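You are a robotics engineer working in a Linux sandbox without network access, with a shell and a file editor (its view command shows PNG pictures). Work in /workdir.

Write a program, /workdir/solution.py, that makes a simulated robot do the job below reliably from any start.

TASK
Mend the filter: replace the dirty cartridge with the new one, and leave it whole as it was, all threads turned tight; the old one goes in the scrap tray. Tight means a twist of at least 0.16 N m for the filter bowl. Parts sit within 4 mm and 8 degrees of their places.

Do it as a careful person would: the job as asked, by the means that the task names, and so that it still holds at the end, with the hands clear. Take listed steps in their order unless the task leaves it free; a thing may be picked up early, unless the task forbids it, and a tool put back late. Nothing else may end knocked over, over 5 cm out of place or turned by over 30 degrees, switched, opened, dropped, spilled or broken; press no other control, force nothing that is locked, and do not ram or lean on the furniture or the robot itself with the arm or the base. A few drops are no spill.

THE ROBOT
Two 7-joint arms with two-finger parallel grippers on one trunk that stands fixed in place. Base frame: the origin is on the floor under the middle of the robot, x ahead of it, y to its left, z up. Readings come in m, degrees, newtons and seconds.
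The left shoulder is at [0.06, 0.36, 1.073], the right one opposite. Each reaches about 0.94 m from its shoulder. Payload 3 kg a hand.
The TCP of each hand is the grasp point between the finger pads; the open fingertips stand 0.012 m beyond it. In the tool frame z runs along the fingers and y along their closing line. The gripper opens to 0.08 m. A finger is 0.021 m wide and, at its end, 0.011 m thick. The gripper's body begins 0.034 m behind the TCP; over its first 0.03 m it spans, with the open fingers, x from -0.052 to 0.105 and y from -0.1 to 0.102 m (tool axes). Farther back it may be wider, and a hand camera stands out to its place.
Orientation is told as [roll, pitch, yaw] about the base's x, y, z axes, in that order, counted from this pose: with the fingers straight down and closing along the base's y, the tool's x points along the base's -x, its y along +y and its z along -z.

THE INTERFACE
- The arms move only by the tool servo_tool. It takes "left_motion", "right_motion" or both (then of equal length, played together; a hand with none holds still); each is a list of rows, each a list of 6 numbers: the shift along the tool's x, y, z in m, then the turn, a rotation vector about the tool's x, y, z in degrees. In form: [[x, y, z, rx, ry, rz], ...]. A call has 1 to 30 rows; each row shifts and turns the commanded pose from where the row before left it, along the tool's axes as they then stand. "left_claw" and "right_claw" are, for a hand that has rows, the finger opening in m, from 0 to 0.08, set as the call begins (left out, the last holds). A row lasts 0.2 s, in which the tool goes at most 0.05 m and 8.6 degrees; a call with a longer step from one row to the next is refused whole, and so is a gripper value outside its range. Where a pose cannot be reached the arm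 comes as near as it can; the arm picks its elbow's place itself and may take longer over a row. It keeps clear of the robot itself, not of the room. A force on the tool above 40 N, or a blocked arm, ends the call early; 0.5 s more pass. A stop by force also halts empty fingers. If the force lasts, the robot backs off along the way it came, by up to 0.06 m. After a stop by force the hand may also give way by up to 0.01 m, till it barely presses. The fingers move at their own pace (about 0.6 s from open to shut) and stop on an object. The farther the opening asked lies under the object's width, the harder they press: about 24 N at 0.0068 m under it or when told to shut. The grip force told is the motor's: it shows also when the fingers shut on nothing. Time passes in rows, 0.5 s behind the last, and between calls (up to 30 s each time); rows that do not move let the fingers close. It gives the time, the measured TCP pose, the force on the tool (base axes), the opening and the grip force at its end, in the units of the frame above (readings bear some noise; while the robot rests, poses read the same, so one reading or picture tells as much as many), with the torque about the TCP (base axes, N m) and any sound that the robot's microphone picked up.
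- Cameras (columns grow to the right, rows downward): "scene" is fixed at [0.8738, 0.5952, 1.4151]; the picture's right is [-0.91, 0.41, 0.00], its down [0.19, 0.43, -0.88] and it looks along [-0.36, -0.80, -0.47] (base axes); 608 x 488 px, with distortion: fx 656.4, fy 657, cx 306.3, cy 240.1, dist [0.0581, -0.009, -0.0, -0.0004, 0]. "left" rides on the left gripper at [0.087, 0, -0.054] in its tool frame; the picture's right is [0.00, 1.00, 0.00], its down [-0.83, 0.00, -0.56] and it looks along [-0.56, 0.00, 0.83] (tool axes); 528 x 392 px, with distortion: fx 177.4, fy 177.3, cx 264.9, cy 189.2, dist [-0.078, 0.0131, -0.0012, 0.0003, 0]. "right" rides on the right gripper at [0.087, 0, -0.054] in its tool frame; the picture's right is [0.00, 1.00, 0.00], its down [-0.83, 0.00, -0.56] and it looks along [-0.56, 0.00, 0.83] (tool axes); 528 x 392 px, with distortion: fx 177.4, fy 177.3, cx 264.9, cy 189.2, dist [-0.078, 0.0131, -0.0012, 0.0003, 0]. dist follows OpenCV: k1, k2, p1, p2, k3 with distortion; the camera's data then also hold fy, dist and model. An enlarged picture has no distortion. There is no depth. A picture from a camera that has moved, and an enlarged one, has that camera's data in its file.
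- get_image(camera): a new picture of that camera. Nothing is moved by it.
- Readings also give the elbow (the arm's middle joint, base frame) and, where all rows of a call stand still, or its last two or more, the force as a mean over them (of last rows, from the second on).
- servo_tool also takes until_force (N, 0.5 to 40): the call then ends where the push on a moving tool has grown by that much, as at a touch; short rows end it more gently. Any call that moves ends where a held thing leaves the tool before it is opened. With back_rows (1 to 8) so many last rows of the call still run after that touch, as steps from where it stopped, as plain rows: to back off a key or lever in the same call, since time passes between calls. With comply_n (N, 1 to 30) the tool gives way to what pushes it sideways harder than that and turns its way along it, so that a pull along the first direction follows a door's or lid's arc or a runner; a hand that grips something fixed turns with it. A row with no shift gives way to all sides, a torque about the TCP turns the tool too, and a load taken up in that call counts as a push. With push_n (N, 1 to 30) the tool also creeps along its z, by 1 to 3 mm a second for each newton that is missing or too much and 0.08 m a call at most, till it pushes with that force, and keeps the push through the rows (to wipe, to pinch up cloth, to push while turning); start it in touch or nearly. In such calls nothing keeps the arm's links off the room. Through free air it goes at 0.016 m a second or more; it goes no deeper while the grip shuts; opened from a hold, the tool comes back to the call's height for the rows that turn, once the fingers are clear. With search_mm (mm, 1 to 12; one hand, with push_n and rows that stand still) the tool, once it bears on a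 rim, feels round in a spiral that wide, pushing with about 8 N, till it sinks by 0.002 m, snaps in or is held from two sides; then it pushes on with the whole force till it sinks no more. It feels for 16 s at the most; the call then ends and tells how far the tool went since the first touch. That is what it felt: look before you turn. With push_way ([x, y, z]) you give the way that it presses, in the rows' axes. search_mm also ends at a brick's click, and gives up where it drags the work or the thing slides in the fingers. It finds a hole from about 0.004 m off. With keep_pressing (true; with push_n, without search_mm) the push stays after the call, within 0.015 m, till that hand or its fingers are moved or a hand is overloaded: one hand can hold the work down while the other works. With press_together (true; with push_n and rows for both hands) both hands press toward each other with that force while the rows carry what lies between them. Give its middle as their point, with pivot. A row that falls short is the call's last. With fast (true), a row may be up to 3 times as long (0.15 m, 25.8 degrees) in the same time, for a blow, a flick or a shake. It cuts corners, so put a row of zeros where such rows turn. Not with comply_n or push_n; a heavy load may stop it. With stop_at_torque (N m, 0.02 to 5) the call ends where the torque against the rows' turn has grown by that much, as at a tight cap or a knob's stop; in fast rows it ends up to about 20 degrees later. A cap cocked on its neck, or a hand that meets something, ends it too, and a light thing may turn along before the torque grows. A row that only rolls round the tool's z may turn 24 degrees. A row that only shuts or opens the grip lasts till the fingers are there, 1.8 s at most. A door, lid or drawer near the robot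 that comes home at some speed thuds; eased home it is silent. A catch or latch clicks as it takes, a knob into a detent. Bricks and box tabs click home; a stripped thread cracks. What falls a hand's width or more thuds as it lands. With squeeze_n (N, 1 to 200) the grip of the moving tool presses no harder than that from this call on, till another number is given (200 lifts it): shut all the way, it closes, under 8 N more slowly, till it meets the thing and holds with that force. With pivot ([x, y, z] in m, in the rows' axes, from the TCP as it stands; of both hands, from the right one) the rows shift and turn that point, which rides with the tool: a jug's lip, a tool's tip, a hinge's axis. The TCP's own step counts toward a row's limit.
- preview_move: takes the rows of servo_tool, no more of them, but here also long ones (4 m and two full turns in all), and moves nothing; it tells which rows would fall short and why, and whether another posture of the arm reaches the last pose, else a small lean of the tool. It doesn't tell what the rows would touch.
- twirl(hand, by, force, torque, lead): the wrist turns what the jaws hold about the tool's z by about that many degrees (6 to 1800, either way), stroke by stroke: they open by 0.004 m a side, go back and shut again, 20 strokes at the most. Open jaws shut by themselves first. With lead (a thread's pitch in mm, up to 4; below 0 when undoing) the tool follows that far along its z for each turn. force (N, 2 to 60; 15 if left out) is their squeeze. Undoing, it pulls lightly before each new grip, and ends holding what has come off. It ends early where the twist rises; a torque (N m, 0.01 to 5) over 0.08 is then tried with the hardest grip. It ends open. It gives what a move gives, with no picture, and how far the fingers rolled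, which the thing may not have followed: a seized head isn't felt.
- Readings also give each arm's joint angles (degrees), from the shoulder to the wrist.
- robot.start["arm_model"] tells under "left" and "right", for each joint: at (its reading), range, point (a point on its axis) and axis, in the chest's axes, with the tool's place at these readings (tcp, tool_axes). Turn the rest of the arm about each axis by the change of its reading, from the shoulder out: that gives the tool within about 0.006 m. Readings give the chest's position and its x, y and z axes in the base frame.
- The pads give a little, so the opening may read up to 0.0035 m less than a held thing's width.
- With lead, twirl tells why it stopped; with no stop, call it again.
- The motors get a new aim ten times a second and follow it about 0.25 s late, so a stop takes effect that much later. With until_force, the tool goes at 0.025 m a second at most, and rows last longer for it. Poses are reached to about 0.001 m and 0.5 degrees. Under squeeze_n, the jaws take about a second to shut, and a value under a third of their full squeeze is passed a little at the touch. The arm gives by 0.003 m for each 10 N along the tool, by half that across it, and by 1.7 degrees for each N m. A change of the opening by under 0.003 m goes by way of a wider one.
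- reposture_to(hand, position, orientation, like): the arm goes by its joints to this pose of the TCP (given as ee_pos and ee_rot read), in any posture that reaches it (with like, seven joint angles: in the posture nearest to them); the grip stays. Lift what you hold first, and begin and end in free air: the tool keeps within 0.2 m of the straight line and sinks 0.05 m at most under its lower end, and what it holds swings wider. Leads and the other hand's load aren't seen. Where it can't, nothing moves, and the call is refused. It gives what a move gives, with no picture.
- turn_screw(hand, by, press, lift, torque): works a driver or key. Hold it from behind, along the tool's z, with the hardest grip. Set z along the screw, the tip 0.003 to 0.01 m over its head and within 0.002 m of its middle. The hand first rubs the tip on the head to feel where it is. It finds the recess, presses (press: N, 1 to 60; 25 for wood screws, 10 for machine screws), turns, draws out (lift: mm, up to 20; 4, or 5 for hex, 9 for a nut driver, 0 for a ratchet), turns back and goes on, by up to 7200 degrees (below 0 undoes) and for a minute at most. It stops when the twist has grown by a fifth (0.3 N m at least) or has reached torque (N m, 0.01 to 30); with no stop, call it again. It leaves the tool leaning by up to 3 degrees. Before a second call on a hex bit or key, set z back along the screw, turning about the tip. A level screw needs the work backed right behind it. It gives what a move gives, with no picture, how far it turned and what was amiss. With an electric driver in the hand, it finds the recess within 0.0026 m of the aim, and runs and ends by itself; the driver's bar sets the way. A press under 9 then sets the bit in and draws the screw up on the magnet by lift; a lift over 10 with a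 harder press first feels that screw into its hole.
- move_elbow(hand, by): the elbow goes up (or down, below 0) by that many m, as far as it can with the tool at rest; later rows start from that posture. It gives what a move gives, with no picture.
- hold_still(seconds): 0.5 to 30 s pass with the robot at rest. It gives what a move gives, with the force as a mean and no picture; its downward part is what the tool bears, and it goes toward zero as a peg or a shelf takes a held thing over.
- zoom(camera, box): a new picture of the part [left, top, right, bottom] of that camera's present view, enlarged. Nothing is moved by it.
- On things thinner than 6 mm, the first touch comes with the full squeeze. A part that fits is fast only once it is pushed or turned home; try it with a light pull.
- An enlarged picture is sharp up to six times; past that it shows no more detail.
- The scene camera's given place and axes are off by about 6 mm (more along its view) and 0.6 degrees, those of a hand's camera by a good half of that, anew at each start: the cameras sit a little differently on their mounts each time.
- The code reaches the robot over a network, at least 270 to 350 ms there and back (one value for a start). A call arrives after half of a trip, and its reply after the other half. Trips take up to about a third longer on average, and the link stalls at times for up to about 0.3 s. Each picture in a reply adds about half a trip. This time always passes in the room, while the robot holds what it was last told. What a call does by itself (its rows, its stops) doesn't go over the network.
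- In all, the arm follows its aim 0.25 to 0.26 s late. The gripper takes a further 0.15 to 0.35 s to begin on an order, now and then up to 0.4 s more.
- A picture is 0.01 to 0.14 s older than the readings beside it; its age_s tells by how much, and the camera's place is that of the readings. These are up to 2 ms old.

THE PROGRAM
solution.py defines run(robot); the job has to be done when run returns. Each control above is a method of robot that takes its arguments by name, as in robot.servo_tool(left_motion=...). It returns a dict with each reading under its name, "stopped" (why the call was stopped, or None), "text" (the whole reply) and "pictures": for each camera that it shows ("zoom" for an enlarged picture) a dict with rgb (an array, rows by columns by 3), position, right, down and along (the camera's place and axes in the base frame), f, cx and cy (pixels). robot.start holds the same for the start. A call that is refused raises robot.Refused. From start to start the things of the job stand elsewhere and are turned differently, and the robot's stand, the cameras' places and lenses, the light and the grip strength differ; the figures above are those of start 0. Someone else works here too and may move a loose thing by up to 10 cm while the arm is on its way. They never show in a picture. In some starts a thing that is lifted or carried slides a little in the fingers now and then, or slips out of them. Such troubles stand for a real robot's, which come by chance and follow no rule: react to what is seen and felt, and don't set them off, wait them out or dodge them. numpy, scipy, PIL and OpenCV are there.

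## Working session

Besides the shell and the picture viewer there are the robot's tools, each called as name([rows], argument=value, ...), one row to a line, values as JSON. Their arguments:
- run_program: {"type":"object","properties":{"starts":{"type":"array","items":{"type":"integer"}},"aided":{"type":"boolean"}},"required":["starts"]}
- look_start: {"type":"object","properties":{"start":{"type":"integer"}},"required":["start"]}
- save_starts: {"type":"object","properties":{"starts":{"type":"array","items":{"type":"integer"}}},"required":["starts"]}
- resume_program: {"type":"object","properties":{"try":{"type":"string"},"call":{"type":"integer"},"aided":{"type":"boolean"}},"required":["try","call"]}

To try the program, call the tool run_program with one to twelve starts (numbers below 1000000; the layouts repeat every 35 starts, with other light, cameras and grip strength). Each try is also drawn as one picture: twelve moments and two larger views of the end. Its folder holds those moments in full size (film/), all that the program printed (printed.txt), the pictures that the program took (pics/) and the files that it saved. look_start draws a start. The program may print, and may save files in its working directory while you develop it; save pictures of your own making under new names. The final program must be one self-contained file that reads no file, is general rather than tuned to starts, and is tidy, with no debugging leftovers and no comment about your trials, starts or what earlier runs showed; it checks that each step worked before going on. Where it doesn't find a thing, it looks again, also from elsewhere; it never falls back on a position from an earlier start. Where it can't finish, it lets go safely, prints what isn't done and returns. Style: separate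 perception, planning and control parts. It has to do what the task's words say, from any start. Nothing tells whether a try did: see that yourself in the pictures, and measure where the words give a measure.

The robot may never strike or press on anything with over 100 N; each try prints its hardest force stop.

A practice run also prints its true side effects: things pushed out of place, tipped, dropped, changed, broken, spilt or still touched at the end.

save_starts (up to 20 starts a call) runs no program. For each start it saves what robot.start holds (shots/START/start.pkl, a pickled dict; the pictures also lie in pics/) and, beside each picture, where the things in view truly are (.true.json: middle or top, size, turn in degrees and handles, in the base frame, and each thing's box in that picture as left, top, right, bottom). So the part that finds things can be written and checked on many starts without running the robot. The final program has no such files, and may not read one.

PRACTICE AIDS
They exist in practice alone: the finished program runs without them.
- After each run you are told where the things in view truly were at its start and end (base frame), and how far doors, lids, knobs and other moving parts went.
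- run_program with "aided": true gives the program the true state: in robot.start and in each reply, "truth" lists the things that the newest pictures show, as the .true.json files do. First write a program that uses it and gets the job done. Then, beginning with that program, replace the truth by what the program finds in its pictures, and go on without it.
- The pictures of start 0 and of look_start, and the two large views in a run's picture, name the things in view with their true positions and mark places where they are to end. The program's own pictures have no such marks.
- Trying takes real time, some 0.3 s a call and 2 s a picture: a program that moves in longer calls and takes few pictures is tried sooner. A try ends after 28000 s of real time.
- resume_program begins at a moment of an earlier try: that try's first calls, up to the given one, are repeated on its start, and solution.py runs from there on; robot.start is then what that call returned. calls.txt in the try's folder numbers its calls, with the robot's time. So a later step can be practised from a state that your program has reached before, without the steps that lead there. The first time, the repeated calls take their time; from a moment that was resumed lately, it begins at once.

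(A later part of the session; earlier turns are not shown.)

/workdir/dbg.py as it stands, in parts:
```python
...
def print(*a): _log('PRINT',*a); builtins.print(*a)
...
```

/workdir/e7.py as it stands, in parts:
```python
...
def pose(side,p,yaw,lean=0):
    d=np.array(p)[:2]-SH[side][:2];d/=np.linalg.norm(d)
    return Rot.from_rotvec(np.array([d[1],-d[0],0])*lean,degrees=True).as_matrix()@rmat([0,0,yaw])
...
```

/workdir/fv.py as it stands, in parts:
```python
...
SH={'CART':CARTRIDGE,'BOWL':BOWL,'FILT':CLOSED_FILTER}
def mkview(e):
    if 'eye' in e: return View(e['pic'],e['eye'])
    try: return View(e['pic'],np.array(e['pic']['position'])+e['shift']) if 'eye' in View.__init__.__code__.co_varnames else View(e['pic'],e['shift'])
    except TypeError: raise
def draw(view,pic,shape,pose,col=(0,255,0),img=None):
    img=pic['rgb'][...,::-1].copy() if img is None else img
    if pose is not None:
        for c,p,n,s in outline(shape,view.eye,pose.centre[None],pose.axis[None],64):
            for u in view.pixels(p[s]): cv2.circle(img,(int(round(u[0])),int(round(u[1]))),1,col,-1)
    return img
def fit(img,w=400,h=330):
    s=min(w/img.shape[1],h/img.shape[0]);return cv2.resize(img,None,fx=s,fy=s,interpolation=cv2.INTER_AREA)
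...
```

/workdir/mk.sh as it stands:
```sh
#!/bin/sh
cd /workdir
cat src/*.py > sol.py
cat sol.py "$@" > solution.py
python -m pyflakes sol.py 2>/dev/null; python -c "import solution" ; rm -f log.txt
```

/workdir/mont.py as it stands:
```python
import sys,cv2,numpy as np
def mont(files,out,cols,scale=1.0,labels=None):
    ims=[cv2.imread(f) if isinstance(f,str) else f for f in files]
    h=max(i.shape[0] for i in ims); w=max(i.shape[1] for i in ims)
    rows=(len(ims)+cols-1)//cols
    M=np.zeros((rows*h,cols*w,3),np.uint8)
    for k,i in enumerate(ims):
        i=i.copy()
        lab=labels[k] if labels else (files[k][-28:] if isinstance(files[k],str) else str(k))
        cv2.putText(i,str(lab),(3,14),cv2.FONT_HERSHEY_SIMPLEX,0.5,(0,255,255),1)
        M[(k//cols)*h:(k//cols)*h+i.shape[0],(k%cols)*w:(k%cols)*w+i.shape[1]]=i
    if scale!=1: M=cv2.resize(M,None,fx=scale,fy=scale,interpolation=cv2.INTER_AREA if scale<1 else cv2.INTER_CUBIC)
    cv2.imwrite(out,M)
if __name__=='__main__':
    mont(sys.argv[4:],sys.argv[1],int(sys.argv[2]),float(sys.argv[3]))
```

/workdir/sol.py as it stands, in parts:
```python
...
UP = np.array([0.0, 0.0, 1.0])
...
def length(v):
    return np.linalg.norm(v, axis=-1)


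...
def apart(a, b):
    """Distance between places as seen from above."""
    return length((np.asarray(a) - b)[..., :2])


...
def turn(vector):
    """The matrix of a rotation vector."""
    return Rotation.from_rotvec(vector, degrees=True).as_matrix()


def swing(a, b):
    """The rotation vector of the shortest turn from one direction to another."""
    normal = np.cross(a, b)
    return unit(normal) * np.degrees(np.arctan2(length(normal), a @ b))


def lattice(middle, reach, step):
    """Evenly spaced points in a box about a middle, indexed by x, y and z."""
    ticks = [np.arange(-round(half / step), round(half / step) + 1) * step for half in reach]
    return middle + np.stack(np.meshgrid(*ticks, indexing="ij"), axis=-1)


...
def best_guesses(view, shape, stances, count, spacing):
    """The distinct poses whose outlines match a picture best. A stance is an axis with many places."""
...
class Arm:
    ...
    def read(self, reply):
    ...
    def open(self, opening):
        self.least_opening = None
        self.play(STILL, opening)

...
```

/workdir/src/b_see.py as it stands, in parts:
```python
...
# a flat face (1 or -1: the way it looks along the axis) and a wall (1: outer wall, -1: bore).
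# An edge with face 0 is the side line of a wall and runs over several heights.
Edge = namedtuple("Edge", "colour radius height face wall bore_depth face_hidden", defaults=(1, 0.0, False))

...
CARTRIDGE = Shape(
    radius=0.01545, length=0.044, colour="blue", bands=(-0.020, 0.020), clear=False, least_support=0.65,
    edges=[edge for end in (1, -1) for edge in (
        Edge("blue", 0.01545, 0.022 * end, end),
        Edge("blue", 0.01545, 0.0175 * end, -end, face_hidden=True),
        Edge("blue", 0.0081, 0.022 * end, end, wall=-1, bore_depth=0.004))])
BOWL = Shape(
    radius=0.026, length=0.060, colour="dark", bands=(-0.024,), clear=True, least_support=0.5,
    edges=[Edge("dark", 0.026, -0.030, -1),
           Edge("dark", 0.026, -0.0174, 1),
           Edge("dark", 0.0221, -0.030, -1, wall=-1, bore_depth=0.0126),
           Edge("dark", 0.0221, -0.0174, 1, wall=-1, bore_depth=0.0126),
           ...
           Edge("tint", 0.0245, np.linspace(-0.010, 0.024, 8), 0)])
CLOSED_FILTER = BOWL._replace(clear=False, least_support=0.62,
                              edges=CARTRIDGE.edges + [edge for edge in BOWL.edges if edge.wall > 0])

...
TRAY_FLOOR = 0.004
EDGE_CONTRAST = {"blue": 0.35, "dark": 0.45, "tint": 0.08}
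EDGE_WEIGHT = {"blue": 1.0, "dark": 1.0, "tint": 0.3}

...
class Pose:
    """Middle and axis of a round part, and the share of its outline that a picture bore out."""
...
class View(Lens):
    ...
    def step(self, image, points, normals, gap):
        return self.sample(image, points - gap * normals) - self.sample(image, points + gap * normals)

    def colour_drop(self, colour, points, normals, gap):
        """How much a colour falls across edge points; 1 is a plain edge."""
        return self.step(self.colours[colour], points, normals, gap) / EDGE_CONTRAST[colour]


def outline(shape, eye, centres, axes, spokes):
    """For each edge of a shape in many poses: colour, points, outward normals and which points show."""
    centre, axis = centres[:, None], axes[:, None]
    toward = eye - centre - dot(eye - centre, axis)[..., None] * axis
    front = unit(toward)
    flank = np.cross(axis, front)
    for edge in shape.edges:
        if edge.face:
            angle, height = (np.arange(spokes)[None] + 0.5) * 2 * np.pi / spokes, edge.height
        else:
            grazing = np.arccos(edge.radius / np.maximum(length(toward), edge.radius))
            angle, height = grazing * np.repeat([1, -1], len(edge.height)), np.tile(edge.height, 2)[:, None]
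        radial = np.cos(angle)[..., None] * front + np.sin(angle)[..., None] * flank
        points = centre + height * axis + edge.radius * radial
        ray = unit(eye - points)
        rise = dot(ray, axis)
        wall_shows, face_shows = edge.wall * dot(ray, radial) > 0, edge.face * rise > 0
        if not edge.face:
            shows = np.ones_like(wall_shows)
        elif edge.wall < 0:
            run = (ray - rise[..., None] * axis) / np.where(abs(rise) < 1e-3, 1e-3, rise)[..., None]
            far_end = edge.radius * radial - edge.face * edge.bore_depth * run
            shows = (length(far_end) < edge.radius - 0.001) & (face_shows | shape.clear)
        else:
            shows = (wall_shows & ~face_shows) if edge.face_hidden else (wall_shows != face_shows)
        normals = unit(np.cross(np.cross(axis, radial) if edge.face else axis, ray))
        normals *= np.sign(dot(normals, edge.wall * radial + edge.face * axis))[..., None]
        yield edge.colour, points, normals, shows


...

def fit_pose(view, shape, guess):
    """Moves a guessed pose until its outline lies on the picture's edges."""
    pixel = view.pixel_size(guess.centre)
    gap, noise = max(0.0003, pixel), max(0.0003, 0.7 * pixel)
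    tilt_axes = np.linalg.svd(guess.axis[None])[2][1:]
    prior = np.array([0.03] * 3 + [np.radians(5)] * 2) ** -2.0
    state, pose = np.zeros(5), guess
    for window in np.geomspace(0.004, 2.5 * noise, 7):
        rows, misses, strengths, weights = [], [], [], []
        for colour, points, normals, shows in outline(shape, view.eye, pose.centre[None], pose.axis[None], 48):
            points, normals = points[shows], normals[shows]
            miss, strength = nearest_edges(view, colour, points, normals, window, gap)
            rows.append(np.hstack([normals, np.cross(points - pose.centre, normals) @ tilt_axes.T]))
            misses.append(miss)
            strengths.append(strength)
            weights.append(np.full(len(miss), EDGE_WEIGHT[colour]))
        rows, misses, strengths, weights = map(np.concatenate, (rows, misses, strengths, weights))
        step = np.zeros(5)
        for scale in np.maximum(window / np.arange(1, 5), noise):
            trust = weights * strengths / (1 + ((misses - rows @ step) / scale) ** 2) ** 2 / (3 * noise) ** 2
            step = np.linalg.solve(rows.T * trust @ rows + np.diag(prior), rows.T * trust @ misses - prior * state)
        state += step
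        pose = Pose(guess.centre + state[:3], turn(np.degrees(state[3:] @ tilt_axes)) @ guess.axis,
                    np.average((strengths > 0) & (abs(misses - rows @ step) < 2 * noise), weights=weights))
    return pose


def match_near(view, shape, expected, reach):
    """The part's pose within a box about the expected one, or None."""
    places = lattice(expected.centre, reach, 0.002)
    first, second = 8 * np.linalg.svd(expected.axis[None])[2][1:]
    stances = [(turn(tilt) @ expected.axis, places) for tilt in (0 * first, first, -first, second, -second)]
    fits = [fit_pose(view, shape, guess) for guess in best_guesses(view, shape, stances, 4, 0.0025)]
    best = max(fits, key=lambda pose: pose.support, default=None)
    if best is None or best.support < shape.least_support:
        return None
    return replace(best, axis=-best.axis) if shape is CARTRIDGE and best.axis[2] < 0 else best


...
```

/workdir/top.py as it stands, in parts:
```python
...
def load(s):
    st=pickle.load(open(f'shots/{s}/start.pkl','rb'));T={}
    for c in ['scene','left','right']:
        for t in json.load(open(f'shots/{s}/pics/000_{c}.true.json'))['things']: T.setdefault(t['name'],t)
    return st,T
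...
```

```bash
cd /workdir && grep -n -B7 -A14 "slipped" runs/014_start26/log.txt | cut -c1-250; python fv.py runs/014_start4 60 65 66 67 76 95 113 116
```

```text
78-[111 205]    match_near View BOWL P([ 556.2 -102.7  879.9] tilt 0.7 hd 27 s 0.85) [0.016 0.016 0.016] -> P([ 555.5 -102.4  880.2] tilt 0.4 hd 49 s 0.88) filter[ 556 -102  880]t0y-66 dirty [616  86 876]t0y-119 cartri[740 -15 910]t0y-174 
79-[115 210]    settle H([ 555.5 -102.4  966.9] yaw 150 lean [ 0. -0.]) -> None  H([ 554.8 -102.   967. ] yaw 150 lean [-0.   0.1]) op 0.0797
80-[116 215]    feel -0.0818 -> False  H([ 555.2 -102.3  885.8] yaw 150 lean [-0.   0.1]) op 0.0797
81-[117 215]    match_near View BOWL P([ 555.5 -102.4  880.2] tilt 0.4 hd 49 s 0.88) [0.008 0.008 0.008] -> P([ 556.7 -101.5  880.8] tilt 0.5 hd 106 s 0.84) filter[ 556 -102  880]t0y-66 dirty [616  86 876]t0y-119 cartri[740 -15 910]t0y-174 
82-[118 217]    settle H([ 555.5 -102.4  885.2] yaw 150 lean [ 0. -0.]) -> None  H([ 555.4 -102.7  885. ] yaw 150 lean [-0.   0.1]) op 0.0797
83-[119 219]    close_on BOWL -> None  H([ 555.2 -102.6  884.9] yaw 150 lean [-0.   0.1]) op 0.0494
84-[120 222]      TEXT servo_tool ['stopped in row 6 (right hand): the held thing left the tool; the commanded pose is now the measured one']
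85:[120 222] PRINT Setback: the part slipped out of the fingers.
86-[120 222] >> make_safe  filter[589 -55 876]t92y-31 dirty [616  86 876]t0y-119 cartri[740 -15 910]t0y-174
87-[121 223] >> review [bowl,dirty cartridge,new cartridge] filter[589 -55 876]t92y-31 dirty [616  86 876]t0y-119 cartri[740 -15 910]t0y-174
88-[123 228]    find_tray View [ 0.7397 -0.015   0.8503] -> Tray([0.615 0.087 0.854] [0.061 0.051] True)  
89-[124 228]    match_near View BOWL P([ 555.4 -102.5  983.4] tilt 0.3 hd 64 s 0.88) [0.014 0.014 0.014] -> None filter[589 -55 876]t92y-31 dirty [616  86 876]t0y-119 cartri[740 -15 910]t0y-174 
90-[125 228]    match_near View CART P([615.6  86.2 876.3] tilt 0.4 hd 54 s 1.00) [0.014 0.014 0.014] -> P([615.2  87.7 876.4] tilt 0.2 hd -68 s 0.99) filter[589 -55 876]t92y-31 dirty [616  86 876]t0y-119 cartri[740 -15 910]t0y-174 
91-[126 228]    match_near View CART P([739.9 -15.2 910.5] tilt 0.5 hd 68 s 1.00) [0.014 0.014 0.014] -> P([740.  -13.3 910.1] tilt 0.5 hd -48 s 1.00) filter[589 -55 876]t92y-31 dirty [616  86 876]t0y-119 cartri[740 -15 910]t0y-174 
92-[129 228]    match_near View BOWL P([583.7 -45.  880.3] tilt 0.0 hd 0 s 0.37) [0.006 0.006 0.006] -> None filter[589 -55 876]t92y-31 dirty [616  86 876]t0y-119 cartri[740 -15 910]t0y-174 
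93-[130 228]    match_near View BOWL P([583.7 -45.  880.3] tilt 0.0 hd 0 s 0.37) [0.006 0.006 0.006] -> None filter[589 -55 876]t92y-31 dirty [616  86 876]t0y-119 cartri[740 -15 910]t0y-174 
94-[131 228]    match_near View BOWL P([700.7 198.  880.3] tilt 0.0 hd 0 s 0.35) [0.006 0.006 0.006] -> None filter[589 -55 876]t92y-31 dirty [616  86 876]t0y-119 cartri[740 -15 910]t0y-174 
95-[132 228]    match_near View BOWL P([619.7 168.  880.3] tilt 0.0 hd 0 s 0.32) [0.006 0.006 0.006] -> None filter[589 -55 876]t92y-31 dirty [616  86 876]t0y-119 cartri[740 -15 910]t0y-174 
96-[133 228]    match_near View BOWL P([673.7 159.  880.3] tilt 0.0 hd 0 s 0.31) [0.006 0.006 0.006] -> None filter[589 -55 876]t92y-31 dirty [616  86 876]t0y-119 cartri[740 -15 910]t0y-174 
97-[134 228]    match_near View BOWL P([589.7 -54.  876.3] tilt 90.0 hd 60 s 0.84) [0.006 0.006 0.006] -> P([588.8 -53.6 875.5] tilt 91.1 hd 57 s 1.00) filter[589 -55 876]t92y-31 dirty [616  86 876]t0y-119 cartri[740 -15 910]t0y-174 
98-[134 228]    search Camera bowl -> P([588.8 -53.6 875.5] tilt 91.1 hd 57 s 1.00)  
99-[134 228] >> stand_up bowl filter[589 -55 876]t92y-31 dirty [616  86 876]t0y-119 cartri[740 -15 910]t0y-174
--
102-[140 263]    settle H([595.3 -43.5 968.8] yaw 57 lean [-26.9  17.3]) -> None  H([595.3 -43.8 969.3] yaw 57 lean [-26.8  17. ]) op 0.0802
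103-[141 267]    feel -0.0892 -> False  H([594.9 -44.5 880.3] yaw 57 lean [-26.8  17. ]) op 0.0802
104-[142 267]    match_near View BOWL P([588.3 -54.5 876.4] tilt 91.9 hd 57 s 0.98) [0.008 0.008 0.008] -> P([589.2 -54.9 876.1] tilt 91.9 hd 57 s 0.99) filter[589 -55 876]t92y-31 dirty [616  86 876]t0y-119 cartri[740 -15 910]t0y-174 
105-[143 270]    settle H([595.3 -43.5 880.1] yaw 57 lean [-26.9  17.3]) -> None  H([595.2 -43.  879.2] yaw 57 lean [-26.8  17.8]) op 0.0802
106-[144 272]    close_on BOWL -> None  H([595.2 -43.1 879.1] yaw 57 lean [-26.9  17.7]) op 0.048
107-[145 274]      TEXT servo_tool ['heard: thud']
108-[146 275]      TEXT servo_tool ['stopped in row 1 (right hand): the held thing left the tool; the commanded pose is now the measured one']
109:[146 275] PRINT Setback: the part slipped out of the fingers.
110-[146 275] >> make_safe  filter[564 -73 880]t0y-89 dirty [616  86 876]t0y-119 cartri[740 -15 910]t0y-174
111-[147 276] >> review [bowl,dirty cartridge,new cartridge] filter[564 -73 880]t0y-89 dirty [616  86 876]t0y-119 cartri[740 -15 910]t0y-174
112-[149 279]    find_tray View [ 0.7397 -0.015   0.8503] -> Tray([0.616 0.087 0.854] [0.061 0.05 ] True)  
113-[150 279]    match_near View BOWL P([ 587.4  -54.3 1000.8] tilt 92.0 hd 57 s 0.98) [0.014 0.014 0.014] -> None filter[564 -73 880]t0y-89 dirty [616  86 876]t0y-119 cartri[740 -15 910]t0y-174 
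114-[151 279]    match_near View CART P([615.2  87.7 876.4] tilt 0.2 hd -68 s 0.99) [0.014 0.014 0.014] -> P([615.6  87.5 876. ] tilt 0.1 hd -89 s 0.99) filter[564 -73 880]t0y-89 dirty [616  86 876]t0y-119 cartri[740 -15 910]t0y-174 
115-[152 279]    match_near View CART P([740.  -13.3 910.1] tilt 0.5 hd -48 s 1.00) [0.014 0.014 0.014] -> P([740.5 -13.6 909.7] tilt 0.5 hd -40 s 1.00) filter[564 -73 880]t0y-89 dirty [616  86 876]t0y-119 cartri[740 -15 910]t0y-174 
116-[155 279]    match_near View BOWL P([562.7 -72.  880.3] tilt 0.0 hd 0 s 0.70) [0.006 0.006 0.006] -> P([564.3 -72.3 880. ] tilt 0.5 hd -108 s 0.81) filter[564 -73 880]t0y-89 dirty [616  86 876]t0y-119 cartri[740 -15 910]t0y-174 
117-[155 279]    search Camera bowl -> P([564.3 -72.3 880. ] tilt 0.5 hd -108 s 0.81)  
118-[155 279] >> put_on_bowl  filter[564 -73 880]t0y-89 dirty [616  86 876]t0y-119 cartri[740 -15 910]t0y-174
119-[156 279]    first_reachable [H([564.3 -72.3 885. ] yaw 30 lean [ 0. -0.]),H([564.3 -72.3 885. ] yaw 45 lean [ 0. -0.]),H([564.3 -72.3 885. ] yaw 15 lean [ 0. -0.]),H([564.3 -72.3 885. ] yaw -30 lean [ 0. -0.])..18] -> H([564.3 -72.3 885. ] yaw 3
120-[158 288]    match_near View BOWL P([564.3 -72.3 880. ] tilt 0.5 hd -108 s 0.81) [0.016 0.016 0.016] -> P([564.  -72.8 879.2] tilt 0.4 hd -89 s 0.91) filter[564 -73 880]t0y-89 dirty [616  86 876]t0y-119 cartri[740 -15 910]t0y-174 
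121-[159 290]    settle H([564.  -72.8 963.8] yaw 30 lean [ 0. -0.]) -> None  H([564.1 -72.8 963.4] yaw 30 lean [-0.1  0.3]) op 0.0799
122-[160 294]    feel -0.0792 -> False  H([564.4 -72.6 885.5] yaw 30 lean [-0.   0.2]) op 0.0799
123-[161 294]    match_near View BOWL P([564.  -72.8 879.2] tilt 0.4 hd -89 s 0.91) [0.008 0.008 0.008] -> P([563.8 -73.4 880. ] tilt 0.4 hd 4 s 0.93) filter[564 -73 880]t0y-89 dirty [616  86 876]t0y-119 cartri[740 -15 910]t0y-174 
```

View /workdir/v/fv.png

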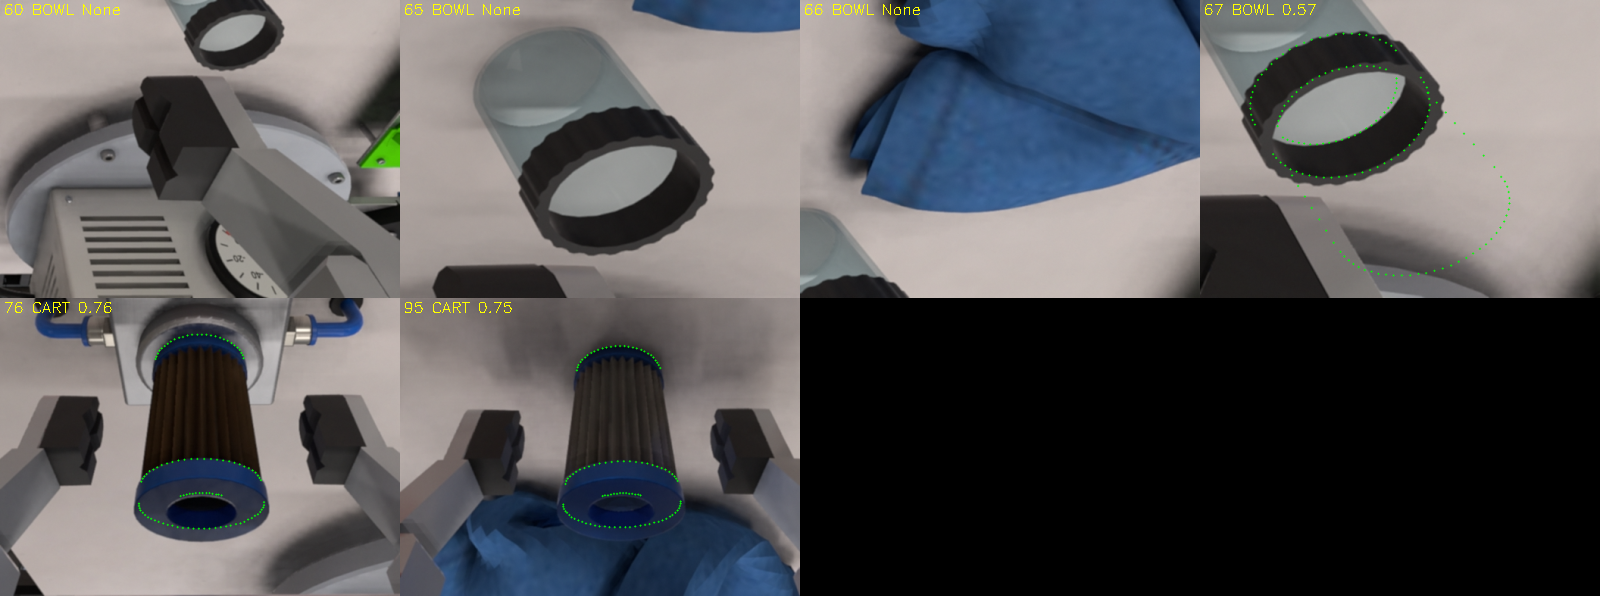

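```bash
cd /workdir && cat > fs.py <<'E'
import pickle,sys,glob
from sol import *
def truth_of(e):
    T=e['truth'];c=e['result'][0] if e['result'] else e['expected'][0]
    names=['filter bowl'] if e['shape']!='CART' else ['dirty cartridge','cartridge']
    t=min((T[n] for n in names if n in T),key=lambda t:length(np.array(t['centre'])-c))
    return t
def context(e):
    t=truth_of(e);c=np.array(t['centre']);f=FOOT
    r=np.broadcast_to(e['reach'],3)
    d=length(e['eye']-c)
    k=e['shape']
    if r[2]==0.016 and r[0]==0.006: k+=' held'+(' over' if apart(c,f)<0.02 else '')+(' low' if apart(c,f)<0.02 and c[2]<0.95 else '')
    elif apart(c,f)<0.01: k+=' seated'
    else: k+=' table'
    if 'held' not in k: k+=' far' if d>0.21 else ' near' if d>0.12 else ' low'
    return k
if __name__=='__main__':
    S={}
    for d in sorted(glob.glob(sys.argv[1])):
        D=pickle.load(open(d+'/fits.pkl','rb'));FOOT=np.array(D[0]['truth']['filter bowl']['centre'])
        for e in D:
            if e['call']<21: continue
            t=truth_of(e)
            if length(np.array(t['centre'])-e['expected'][0])>0.022: continue
            r=e['result']
            S.setdefault(context(e),[]).append((r[2],apart(r[0],t['centre'])*1000,(r[0][2]-t['centre'][2])*1000,d[5:],e['call']) if r else (0,0,0,d[5:],e['call']))
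    for k in sorted(S):
        a=np.array([x[:3] for x in S[k]]);ok=a[:,0]>0
        print(f"{k:22s} n {len(a):3d} miss {(~ok).sum():2d} sup min/10%/med {a[ok,0].min():.2f} {np.percentile(a[ok,0],10):.2f} {np.median(a[ok,0]):.2f} xy med/max {np.median(a[ok,1]):.1f} {a[ok,1].max():.1f} z mean/max {a[ok,2].mean():.1f} {abs(a[ok,2]).max():.1f}",[x[3:] for x in S[k] if x[0]==0 or x[1]>3][:6])
E
python fs.py 'runs/014*'
```

```text
BOWL held              n  10 miss  0 sup min/10%/med 0.50 0.62 0.83 xy med/max 0.9 2.1 z mean/max 0.0 2.9 []
BOWL held over         n  38 miss  0 sup min/10%/med 0.65 0.71 0.84 xy med/max 0.7 1.7 z mean/max 0.3 1.5 []
BOWL held over low     n  18 miss  7 sup min/10%/med 0.52 0.52 0.56 xy med/max 0.5 1.6 z mean/max -0.2 1.7 [('014_start0', 145), ('014_start16', 138), ('014_start26', 178), ('014_start30', 135), ('014_start30', 137), ('014_start33', 131)]
BOWL seated far        n   9 miss  0 sup min/10%/med 0.67 0.68 0.70 xy med/max 0.8 1.2 z mean/max 0.2 1.4 []
BOWL seated near       n  18 miss  0 sup min/10%/med 0.51 0.54 0.60 xy med/max 0.5 2.6 z mean/max 0.1 1.5 []
BOWL table far         n   7 miss  3 sup min/10%/med 0.81 0.85 0.97 xy med/max 1.1 1.4 z mean/max -0.3 0.8 [('014_start26', 129), ('014_start26', 130), ('014_start4', 65)]
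BOWL table low         n  11 miss  0 sup min/10%/med 0.84 0.89 0.92 xy med/max 0.7 1.0 z mean/max 0.2 1.5 []
BOWL table near        n  20 miss  0 sup min/10%/med 0.85 0.87 0.91 xy med/max 0.6 1.3 z mean/max -0.0 1.6 []
CART held              n  12 miss  0 sup min/10%/med 0.73 0.82 0.99 xy med/max 0.6 0.9 z mean/max 0.2 1.8 []
CART held over         n  22 miss  0 sup min/10%/med 0.74 0.75 0.99 xy med/max 0.8 5.0 z mean/max -0.4 5.2 [('014_start15', 73), ('014_start15', 75), ('014_start17', 71), ('014_start17', 73)]
CART held over low     n  22 miss  0 sup min/10%/med 0.76 0.87 0.97 xy med/max 0.7 3.9 z mean/max 0.2 3.4 [('014_start0', 118)]
CART seated far        n  35 miss  0 sup min/10%/med 0.80 0.91 0.98 xy med/max 1.0 1.9 z mean/max -0.4 1.3 []
CART seated low        n  10 miss  0 sup min/10%/med 0.76 0.90 0.99 xy med/max 0.4 3.6 z mean/max 0.0 3.5 [('014_start4', 76)]
CART seated near       n  29 miss  0 sup min/10%/med 0.81 0.85 0.98 xy med/max 0.4 2.2 z mean/max 0.0 1.9 []
CART table far         n  45 miss  0 sup min/10%/med 0.87 0.99 1.00 xy med/max 2.6 5.7 z mean/max -0.2 2.5 [('014_start15', 119), ('014_start15', 198), ('014_start17', 178), ('014_start30', 190), ('014_start4', 184), ('014_start4', 252)]
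CART table low         n  10 miss  0 sup min/10%/med 0.75 0.89 1.00 xy med/max 0.7 4.1 z mean/max -0.2 4.2 [('014_start4', 95)]
CART table near        n  20 miss  0 sup min/10%/med 0.93 0.99 1.00 xy med/max 0.5 1.5 z mean/max 0.2 1.2 []
```

```bash
cd /workdir && cat > fv2.py <<'E'
from fv import *
from fs import truth_of
ims=[];labs=[]
for a in sys.argv[1:]:
    d,c=a.split(':')
    for e in pickle.load(open(f'runs/{d}/fits.pkl','rb')):
        if e['call']==int(c):
            v=mkview(e);r=e['result'];t=truth_of(e);sh=SH[e['shape']]
            p=fit_pose(v,sh,Pose(np.array(t['centre']),UP))
            im=draw(v,e['pic'],sh,r and Pose(r[0],r[1]),(0,0,255));im=draw(v,e['pic'],sh,p,(0,255,0),im)
            ims.append(fit(im));labs.append(f"{a[4:]} {r and round(r[2],2)} true {p.support:.2f} {apart(p.centre,t['centre'])*1000:.1f}")
            b=v.colours['blue'];ims.append(fit(cv2.applyColorMap(np.uint8(np.clip(b*170+50,0,255)),cv2.COLORMAP_JET)));labs.append('')
mont(ims,'v/fv.png',min(4,len(ims)),1,labs)
E
python fv2.py 014_start15:73 014_start17:71 014_start0:118 014_start4:76 014_start4:95 014_start4:99
```

```text
(no output)
```

View /workdir/v/fv.png

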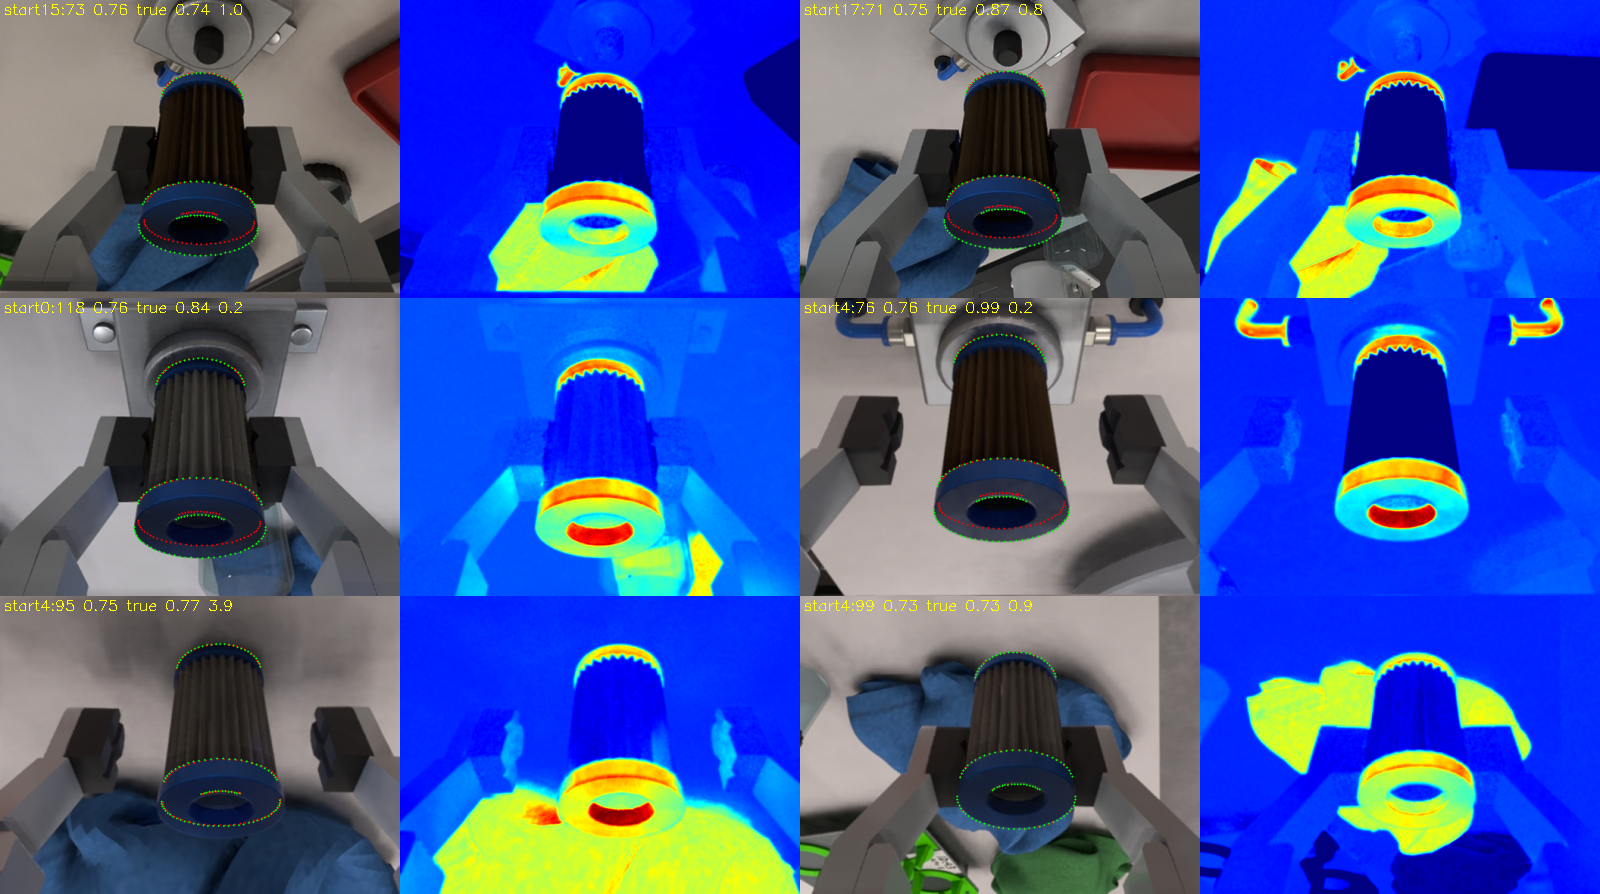

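```bash
cd /workdir && python - <<'E'
p='src/b_see.py';s=open(p).read()
s=s.replace('''# An edge with face 0 is the side line of a wall and runs over several heights.
''','''# An edge with face 0 is the side line of a wall and runs over several heights. Where the face and
# the wall both show, a rim is a crease, at which only the "shade" changes, either way.
''')
s=s.replace('''        Edge("blue", 0.0081, 0.022 * end, end, wall=-1, bore_depth=0.004))])''','''        Edge("blue", 0.0081, 0.022 * end, end, wall=-1, bore_depth=0.004),
        Edge("shade", 0.01545, 0.022 * end, end),
        Edge("shade", 0.0081, 0.022 * end, end, wall=-1))])''')
s=s.replace('''CLOSED_FILTER = BOWL._replace(clear=False, least_support=0.62,
                              edges=CARTRIDGE.edges + [edge for edge in BOWL.edges if edge.wall > 0])''','''FILLED_BOWL = BOWL._replace(edges=[edge for edge in BOWL.edges if edge.wall > 0])
CLOSED_FILTER = BOWL._replace(clear=False, least_support=0.62,
                              edges=FILLED_BOWL.edges + [edge for edge in CARTRIDGE.edges if edge.colour == "blue"])''')
s=s.replace('"tint": 0.08}','"tint": 0.08, "shade": 0.25}').replace('"tint": 0.3}','"tint": 0.3, "shade": 0.7}')
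s=s.replace('''        return self.step(self.colours[colour], points, normals, gap) / EDGE_CONTRAST[colour]''','''        if colour == "shade":
            drop = np.hypot(*(self.step(self.colours[name], points, normals, gap) for name in ("blue", "dark")))
        else:
            drop = self.step(self.colours[colour], points, normals, gap)
        return drop / EDGE_CONTRAST[colour]''')
s=s.replace('''            shows = np.ones_like(wall_shows)
''','''            shows = np.ones_like(wall_shows)
        elif edge.colour == "shade":
            shows = wall_shows & face_shows
''')
open(p,'w').write(s)
E
./mk.sh dbg.py
cat > fr.py <<'E'
# refit stored pictures with the present perception
import pickle,sys,glob,time
from multiprocessing import Pool
import fs,sol
from fs import *
from fv import mkview,SH
def job(d):
    out=[]
    D=pickle.load(open(d+'/fits.pkl','rb'));fs.FOOT=F=np.array(D[0]['truth']['filter bowl']['centre'])
    for e in D:
        if e['call']<21 or ('start4' in d and '014' in d and e['call']>125): continue
        t=truth_of(e)
        if length(np.array(t['centre'])-e['expected'][0])>0.022: continue
        k=context(e)
        if not any(w in k for w in sys.argv[2:]): continue
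        sh=SH.get(e['shape'],BOWL)
        if sh is BOWL and ('over low' in k or 'seated' in k): sh=FILLED_BOWL
        r=match_near(mkview(e),sh._replace(least_support=0.3) if sh is not CARTRIDGE else sh,Pose(*e['expected']),np.broadcast_to(e['reach'],3))
        out.append((k,(r.support,apart(r.centre,t['centre'])*1000,(r.centre[2]-t['centre'][2])*1000,d[5:],e['call']) if r else (0,0,0,d[5:],e['call'])))
    return out
if __name__=='__main__':
    S={};t0=time.time()
    with Pool(2) as P:
        for o in P.map(job,sorted(glob.glob(sys.argv[1]))):
            for k,x in o:S.setdefault(k,[]).append(x)
    for k in sorted(S):
        a=np.array([x[:3] for x in S[k]]);ok=a[:,0]>0
        print(f"{k:20s} n {len(a):3d} miss {(~ok).sum():2d} sup min/10%/med {a[ok,0].min():.2f} {np.percentile(a[ok,0],10):.2f} {np.median(a[ok,0]):.2f} xy med/max {np.median(a[ok,1]):.1f} {a[ok,1].max():.1f} z mean/max {a[ok,2].mean():.1f} {abs(a[ok,2]).max():.1f}",' '.join(f'{x[3]}:{x[4]}' for x in S[k] if x[0]==0 or x[1]>2.5 or abs(x[2])>2.5)[:120])
    print(time.time()-t0)
E
export OMP_NUM_THREADS=1; python fr.py 'runs/014*' CART 'BOWL held over low' 'BOWL seated'
```

```text
BOWL held over low   n  18 miss  0 sup min/10%/med 0.47 0.51 0.60 xy med/max 0.5 3.2 z mean/max 0.0 2.4 014_start0:143 014_start8:127
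BOWL seated far      n   9 miss  0 sup min/10%/med 0.63 0.74 0.83 xy med/max 0.8 3.4 z mean/max -0.8 5.5 014_start30:189
BOWL seated near     n  18 miss  0 sup min/10%/med 0.66 0.68 0.72 xy med/max 0.5 2.9 z mean/max -0.1 2.2 014_start0:191 014_start22:178
CART held            n  12 miss  0 sup min/10%/med 0.80 0.87 0.99 xy med/max 0.6 1.1 z mean/max 0.3 1.8 
CART held over       n  22 miss  0 sup min/10%/med 0.74 0.77 0.99 xy med/max 0.8 5.8 z mean/max -0.2 5.9 014_start15:73 014_start15:75 014_start17:73
CART held over low   n  22 miss  0 sup min/10%/med 0.90 0.91 0.97 xy med/max 0.6 1.0 z mean/max 0.4 1.4 
CART seated far      n  15 miss  0 sup min/10%/med 0.86 0.91 0.96 xy med/max 1.1 1.9 z mean/max -0.3 1.2 
CART seated low      n  10 miss  0 sup min/10%/med 0.73 0.91 0.99 xy med/max 0.4 4.6 z mean/max -0.0 3.4 014_start33:73
CART seated near     n  29 miss  0 sup min/10%/med 0.78 0.88 0.98 xy med/max 0.5 2.5 z mean/max -0.1 1.8 
CART table far       n  25 miss  0 sup min/10%/med 0.91 0.94 1.00 xy med/max 1.6 3.8 z mean/max -0.3 1.6 014_start15:198 014_start16:22 014_start16:109 014_start17:178 014_start30:190 014_start4:119
CART table low       n  10 miss  0 sup min/10%/med 0.75 0.91 0.99 xy med/max 0.7 4.3 z mean/max -0.2 4.4 014_start4:95
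CART table near      n  20 miss  0 sup min/10%/med 0.93 0.99 1.00 xy med/max 0.5 1.5 z mean/max 0.1 1.1 
142.07874584197998
```

```bash
cd /workdir && cat > fd.py <<'E'
from fv import *
from fs import truth_of
import sol
for a in sys.argv[2:]:
    d,c=a.split(':')
    sh=getattr(sol,sys.argv[1])
    for e in pickle.load(open(f'runs/{d}/fits.pkl','rb')):
        if e['call']==int(c):
            v=mkview(e);t=truth_of(e);T=np.array(t['centre']);ex=Pose(*e['expected'])
            places = lattice(ex.centre, np.broadcast_to(e['reach'],3), 0.002)
            first, second = 8 * np.linalg.svd(ex.axis[None])[2][1:]
            stances = [(turn(tilt) @ ex.axis, places) for tilt in (0 * first, first, -first, second, -second)]
            print(a,'exp',((ex.centre-T)*1000).round(1),round(ex.tilt,1))
            for g in best_guesses(v,sh,stances,6,0.0025)+[Pose(T,UP)]:
                p=fit_pose(v,sh,g)
                print('   ',((g.centre-T)*1000).round(1),round(g.tilt),round(g.support,2),'->',((p.centre-T)*1000).round(1),round(p.tilt,1),round(p.support,2))
E
python fd.py CARTRIDGE 014_start15:73 014_start17:73 014_start33:73 014_start4:95;python fd.py FILLED_BOWL 014_start0:143 014_start8:127 014_start30:189
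```

```text
014_start15:73 exp [ -0.4   1.3 -12.4] 0.2
    [-4.4  5.3 -6.4] 0 0.82 -> [-2.2  4.6 -5.2] 4.8 0.74
    [-0.4  3.3 -4.4] 8 0.76 -> [-2.3  4.8 -5.4] 5.2 0.74
    [-4.4 -0.7 -4.4] 8 0.7 -> [-2.6  5.2 -5.9] 5.5 0.74
    [ 3.6 -2.7  3.6] 8 0.68 -> [ 1.9 -3.6  3.8] 4.4 0.56
    [ 1.6  5.3 -4.4] 8 0.67 -> [-2.3  4.6 -5.3] 5.1 0.75
    [-6.4  3.3 -4.4] 8 0.63 -> [-2.4  4.8 -5.5] 5.1 0.75
    [0. 0. 0.] 0 0.0 -> [-0.3  0.8 -0.9] 2.1 0.82
014_start17:73 exp [ -2.8   3.  -13.4] 5.0
    [-2.8  1.  -3.4] 5 0.89 -> [-2.9  3.  -3.4] 4.8 0.75
    [-0.8  3.  -3.4] 5 0.85 -> [-2.9  3.  -3.5] 4.8 0.73
    [-2.8 -3.  -1.4] 12 0.79 -> [-3.1  3.2 -3.7] 5.2 0.71
    [ -8.8   7.  -13.4] 12 0.77 -> [ -9.    9.4 -13.1] 15.1 0.7
    [-6.8  3.  -3.4] 6 0.76 -> [-0.2  0.1  0.7] 0.7 0.9
    [-0.8  1.   0.6] 6 0.75 -> [-0.2  0.1  0.7] 0.7 0.9
    [0. 0. 0.] 0 0.0 -> [-0.2  0.1  0.8] 0.7 0.9
014_start33:73 exp [-0.3  0.4  0.5] 0.2
    [-0.3  0.4 -1.5] 0 0.96 -> [-2.1  3.4 -4.3] 2.4 0.58
    [-4.3  2.4 -3.5] 8 0.86 -> [-2.3  4.  -3.4] 5.0 0.73
    [-0.3  6.4 -5.5] 8 0.82 -> [-2.2  3.9 -3.3] 4.8 0.72
    [-0.3 -3.6 -1.5] 8 0.79 -> [-2.3  4.  -3.4] 5.0 0.73
    [-2.3 -5.6  0.5] 8 0.73 -> [-2.3  4.  -3.5] 5.0 0.74
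    [-8.3  4.4 -3.5] 8 0.73 -> [-0.4  0.   1.2] 0.8 0.95
    [0. 0. 0.] 0 0.0 -> [-0.2 -0.   1.2] 0.7 0.95
014_start4:95 exp [ 0.6  0.4 -0.5] 0.2
    [ 0.6  2.4 -4.5] 8 0.86 -> [ 1.   4.2 -4.4] 4.9 0.75
    [-1.4  4.4 -4.5] 8 0.72 -> [ 0.9  4.1 -4.3] 4.9 0.72
    [ 4.6  2.4 -2.5] 8 0.7 -> [ 0.8  3.9 -4.1] 4.5 0.72
    [ 2.6  6.4 -4.5] 8 0.7 -> [ 0.9  4.3 -4.5] 5.0 0.73
    [-3.4  6.4 -4.5] 8 0.68 -> [ 0.9  4.  -4.2] 4.7 0.74
    [ 2.6 -1.6 -2.5] 8 0.63 -> [ 1.   4.5 -4.7] 5.2 0.73
    [0. 0. 0.] 0 0.0 -> [-0.2 -0.   0.1] 0.6 0.8
014_start0:143 exp [-0.6  0.2 -9.9] 0.5
    [-4.6  2.2 -5.9] 8 0.59 -> [-3.2 -0.1 -0.9] 7.2 0.5
    [-4.6  2.2 -9.9] 8 0.57 -> [-2.6 -0.3 -4.5] 7.5 0.49
    [-2.6  0.2  2.1] 8 0.52 -> [-2.5 -0.1  0.3] 6.6 0.42
    [ 5.4 -5.8 -3.9] 8 0.49 -> [ 2.  -3.9 -6.3] 7.8 0.34
    [-6.6  2.2 -3.9] 8 0.48 -> [-3.2 -0.1 -0.9] 7.2 0.47
    [-4.6  4.2 -3.9] 8 0.46 -> [-3.2 -0.2 -0.9] 7.3 0.48
    [0. 0. 0.] 0 0.0 -> [-0.5 -0.   0.4] 0.3 0.6
014_start8:127 exp [-0.9  0.  -9.5] 0.2
    [-0.9  4.   2.5] 8 0.62 -> [-0.1  3.   2.4] 6.5 0.52
    [-0.9  2.  -1.5] 8 0.55 -> [-1.6  1.1 -1. ] 5.7 0.44
    [-0.9  0.   0.5] 8 0.52 -> [-0.1  3.   2.4] 6.5 0.53
    [-0.9  2.   4.5] 0 0.47 -> [-0.8  0.4  1. ] 0.3 0.53
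    [-0.9  0.  -5.5] 8 0.45 -> [-2.2  0.9 -1.5] 5.6 0.52
    [ 3.1  6.  -7.5] 8 0.44 -> [  0.6   3.  -10.5] 8.4 0.37
    [0. 0. 0.] 0 0.0 -> [-0.8  0.3  0.9] 0.3 0.55
014_start30:189 exp [0.3 0.2 0.1] 0.6
    [ 6.3  0.2 -5.9] 8 0.91 -> [ 3.8  1.5 -3.7] 8.5 0.59
    [ 6.3  0.2 -9.9] 8 0.87 -> [ 6.2  0.1 -7.8] 8.0 0.56
    [ 2.3  2.2 -7.9] 1 0.75 -> [ 3.2  1.3 -5.5] 2.2 0.63
    [  2.3   2.2 -13.9] 8 0.66 -> [  8.6   1.8 -21.3] 8.5 0.53
    [0.3 2.2 4.1] 8 0.66 -> [0.5 0.9 0.1] 3.9 0.67
    [-1.7  0.2 -5.9] 8 0.65 -> [-1.1  0.9 -1.5] 4.0 0.74
    [0. 0. 0.] 0 0.0 -> [-1.3  0.9  0.5] 0.4 0.77
```

```bash
cd /workdir && python - <<'E'
p='src/b_see.py';s=open(p).read()
s=s.replace('''    stances = [(turn(tilt) @ expected.axis, places) for tilt in (0 * first, first, -first, second, -second)]
    fits = [fit_pose(view, shape, guess) for guess in best_guesses(view, shape, stances, 4, 0.0025)]
    best = max(fits, key=lambda pose: pose.support, default=None)
''','''    tilted = [(turn(tilt) @ expected.axis, places) for tilt in (first, -first, second, -second)]
    guesses = best_guesses(view, shape, [(expected.axis, places)], 4, 0.0012) + best_guesses(view, shape, tilted, 2, 0.0025)
    best = max((fit_pose(view, shape, guess, window) for guess in guesses for window in (0.0015, 0.004)),
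               key=lambda pose: pose.support - 0.01 * length(swing(pose.axis, expected.axis)), default=None)
''')
s=s.replace('''def fit_pose(view, shape, guess):
    """Moves a guessed pose until its outline lies on the picture's edges."""''','''def fit_pose(view, shape, guess, first_window):
    """Moves a guessed pose until its outline lies on the picture's edges, looking ever less far for them."""''')
s=s.replace("np.geomspace(0.004, 2.5 * noise, 7)","np.geomspace(first_window, 2.5 * noise, 6)")
open(p,'w').write(s)
E
./mk.sh dbg.py; export OMP_NUM_THREADS=1; python fr.py 'runs/014*' CART BOWL
```

```text
BOWL held            n  10 miss  0 sup min/10%/med 0.48 0.63 0.84 xy med/max 0.7 2.2 z mean/max 0.0 2.8 014_start17:116
BOWL held over       n  38 miss  0 sup min/10%/med 0.65 0.71 0.84 xy med/max 0.6 1.7 z mean/max 0.2 1.3 
BOWL held over low   n  18 miss  0 sup min/10%/med 0.52 0.54 0.63 xy med/max 0.4 1.0 z mean/max 0.2 1.2 
BOWL seated far      n   9 miss  0 sup min/10%/med 0.76 0.80 0.83 xy med/max 0.8 1.2 z mean/max -0.4 2.4 
BOWL seated near     n  18 miss  0 sup min/10%/med 0.66 0.70 0.75 xy med/max 0.5 2.8 z mean/max -0.0 2.2 014_start22:178
BOWL table far       n   7 miss  3 sup min/10%/med 0.83 0.86 0.97 xy med/max 1.1 1.4 z mean/max -0.8 2.1 014_start26:129 014_start26:130 014_start4:65
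BOWL table low       n  11 miss  0 sup min/10%/med 0.86 0.89 0.92 xy med/max 0.7 1.0 z mean/max 0.1 1.5 
BOWL table near      n  20 miss  0 sup min/10%/med 0.86 0.87 0.92 xy med/max 0.6 1.2 z mean/max -0.1 1.6 
CART held            n  12 miss  0 sup min/10%/med 0.80 0.87 0.99 xy med/max 0.6 0.8 z mean/max 0.2 1.8 
CART held over       n  22 miss  0 sup min/10%/med 0.74 0.88 0.99 xy med/max 0.8 5.8 z mean/max -0.0 5.9 014_start15:73 014_start15:75
CART held over low   n  22 miss  0 sup min/10%/med 0.90 0.91 0.97 xy med/max 0.6 1.0 z mean/max 0.4 1.4 
CART seated far      n  15 miss  0 sup min/10%/med 0.86 0.91 0.96 xy med/max 1.0 1.9 z mean/max -0.3 1.4 
CART seated low      n  10 miss  0 sup min/10%/med 0.93 0.95 1.00 xy med/max 0.4 0.7 z mean/max 0.4 1.2 
CART seated near     n  29 miss  0 sup min/10%/med 0.79 0.89 0.98 xy med/max 0.5 2.5 z mean/max -0.1 1.8 014_start26:182
CART table far       n  25 miss  0 sup min/10%/med 0.91 0.94 0.99 xy med/max 1.1 3.7 z mean/max -0.3 1.6 014_start15:198 014_start16:22
CART table low       n  10 miss  0 sup min/10%/med 0.76 0.91 0.99 xy med/max 0.7 4.0 z mean/max -0.2 4.1 014_start4:95
CART table near      n  20 miss  0 sup min/10%/med 0.93 0.99 1.00 xy med/max 0.5 1.5 z mean/max 0.1 1.1 
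303.6035895347595
```

```bash
cd /workdir && python - <<'E'
p='src/b_see.py';s=open(p).read()
a=s.index('def match_near');b=s.index('    if best is None or best.support')
s=s[:a]+'''def match_near(view, shape, expected, reach):
    """The part's pose within a box about the expected one, or None."""
    column, box = lattice(expected.centre, reach * UP, 0.001), lattice(expected.centre, reach, 0.002)
    first, second = 8 * np.linalg.svd(expected.axis[None])[2][1:]
    tilted = [(turn(tilt) @ expected.axis, box) for tilt in (first, -first, second, -second)]
    fits = [fit_pose(view, shape, guess, window)
            for stances, count, window in (([(expected.axis, column)], 2, 0.0015),
                                           ([(expected.axis, box)], 3, 0.002), (tilted, 3, 0.004))
            for guess in best_guesses(view, shape, stances, count, 0.0015)]
    best = max(fits, key=lambda pose: pose.support - 0.01 * length(swing(pose.axis, expected.axis)), default=None)
'''+s[b:]
open(p,'w').write(s)
E
./mk.sh dbg.py; export OMP_NUM_THREADS=1; python fr.py 'runs/014*' CART BOWL
```

```text
BOWL held            n  10 miss  0 sup min/10%/med 0.50 0.63 0.83 xy med/max 0.8 2.2 z mean/max -0.0 2.8 014_start17:116
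BOWL held over       n  38 miss  0 sup min/10%/med 0.68 0.71 0.84 xy med/max 0.7 1.7 z mean/max 0.2 1.5 
BOWL held over low   n  18 miss  0 sup min/10%/med 0.50 0.52 0.62 xy med/max 0.5 1.0 z mean/max -0.0 4.5 014_start30:137
BOWL seated far      n   9 miss  0 sup min/10%/med 0.79 0.80 0.83 xy med/max 0.9 1.3 z mean/max -0.2 2.3 
BOWL seated near     n  18 miss  0 sup min/10%/med 0.67 0.68 0.74 xy med/max 0.6 2.8 z mean/max 0.1 2.2 014_start22:178
BOWL table far       n   7 miss  3 sup min/10%/med 0.83 0.86 0.97 xy med/max 1.1 1.4 z mean/max -0.9 2.1 014_start26:129 014_start26:130 014_start4:65
BOWL table low       n  11 miss  0 sup min/10%/med 0.85 0.88 0.92 xy med/max 0.7 1.1 z mean/max 0.1 1.5 
BOWL table near      n  20 miss  0 sup min/10%/med 0.86 0.87 0.92 xy med/max 0.6 1.3 z mean/max 0.0 1.5 
CART held            n  12 miss  0 sup min/10%/med 0.80 0.87 0.99 xy med/max 0.6 0.8 z mean/max 0.2 1.8 
CART held over       n  22 miss  0 sup min/10%/med 0.73 0.88 0.99 xy med/max 0.8 4.5 z mean/max 0.2 4.7 014_start15:75
CART held over low   n  22 miss  0 sup min/10%/med 0.90 0.91 0.97 xy med/max 0.6 1.0 z mean/max 0.4 1.4 
CART seated far      n  15 miss  0 sup min/10%/med 0.86 0.91 0.96 xy med/max 1.0 1.8 z mean/max -0.3 1.4 
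CART seated low      n  10 miss  0 sup min/10%/med 0.93 0.95 0.99 xy med/max 0.4 0.7 z mean/max 0.4 1.2 
CART seated near     n  29 miss  0 sup min/10%/med 0.77 0.89 0.98 xy med/max 0.5 2.5 z mean/max -0.0 1.8 
CART table far       n  25 miss  0 sup min/10%/med 0.91 0.94 0.99 xy med/max 1.1 3.8 z mean/max -0.3 1.8 014_start15:198 014_start16:22 014_start16:187
CART table low       n  10 miss  0 sup min/10%/med 0.81 0.92 0.99 xy med/max 0.6 1.0 z mean/max 0.3 1.0 
CART table near      n  20 miss  0 sup min/10%/med 0.93 0.99 1.00 xy med/max 0.5 1.5 z mean/max 0.1 1.1 
228.08634734153748
```

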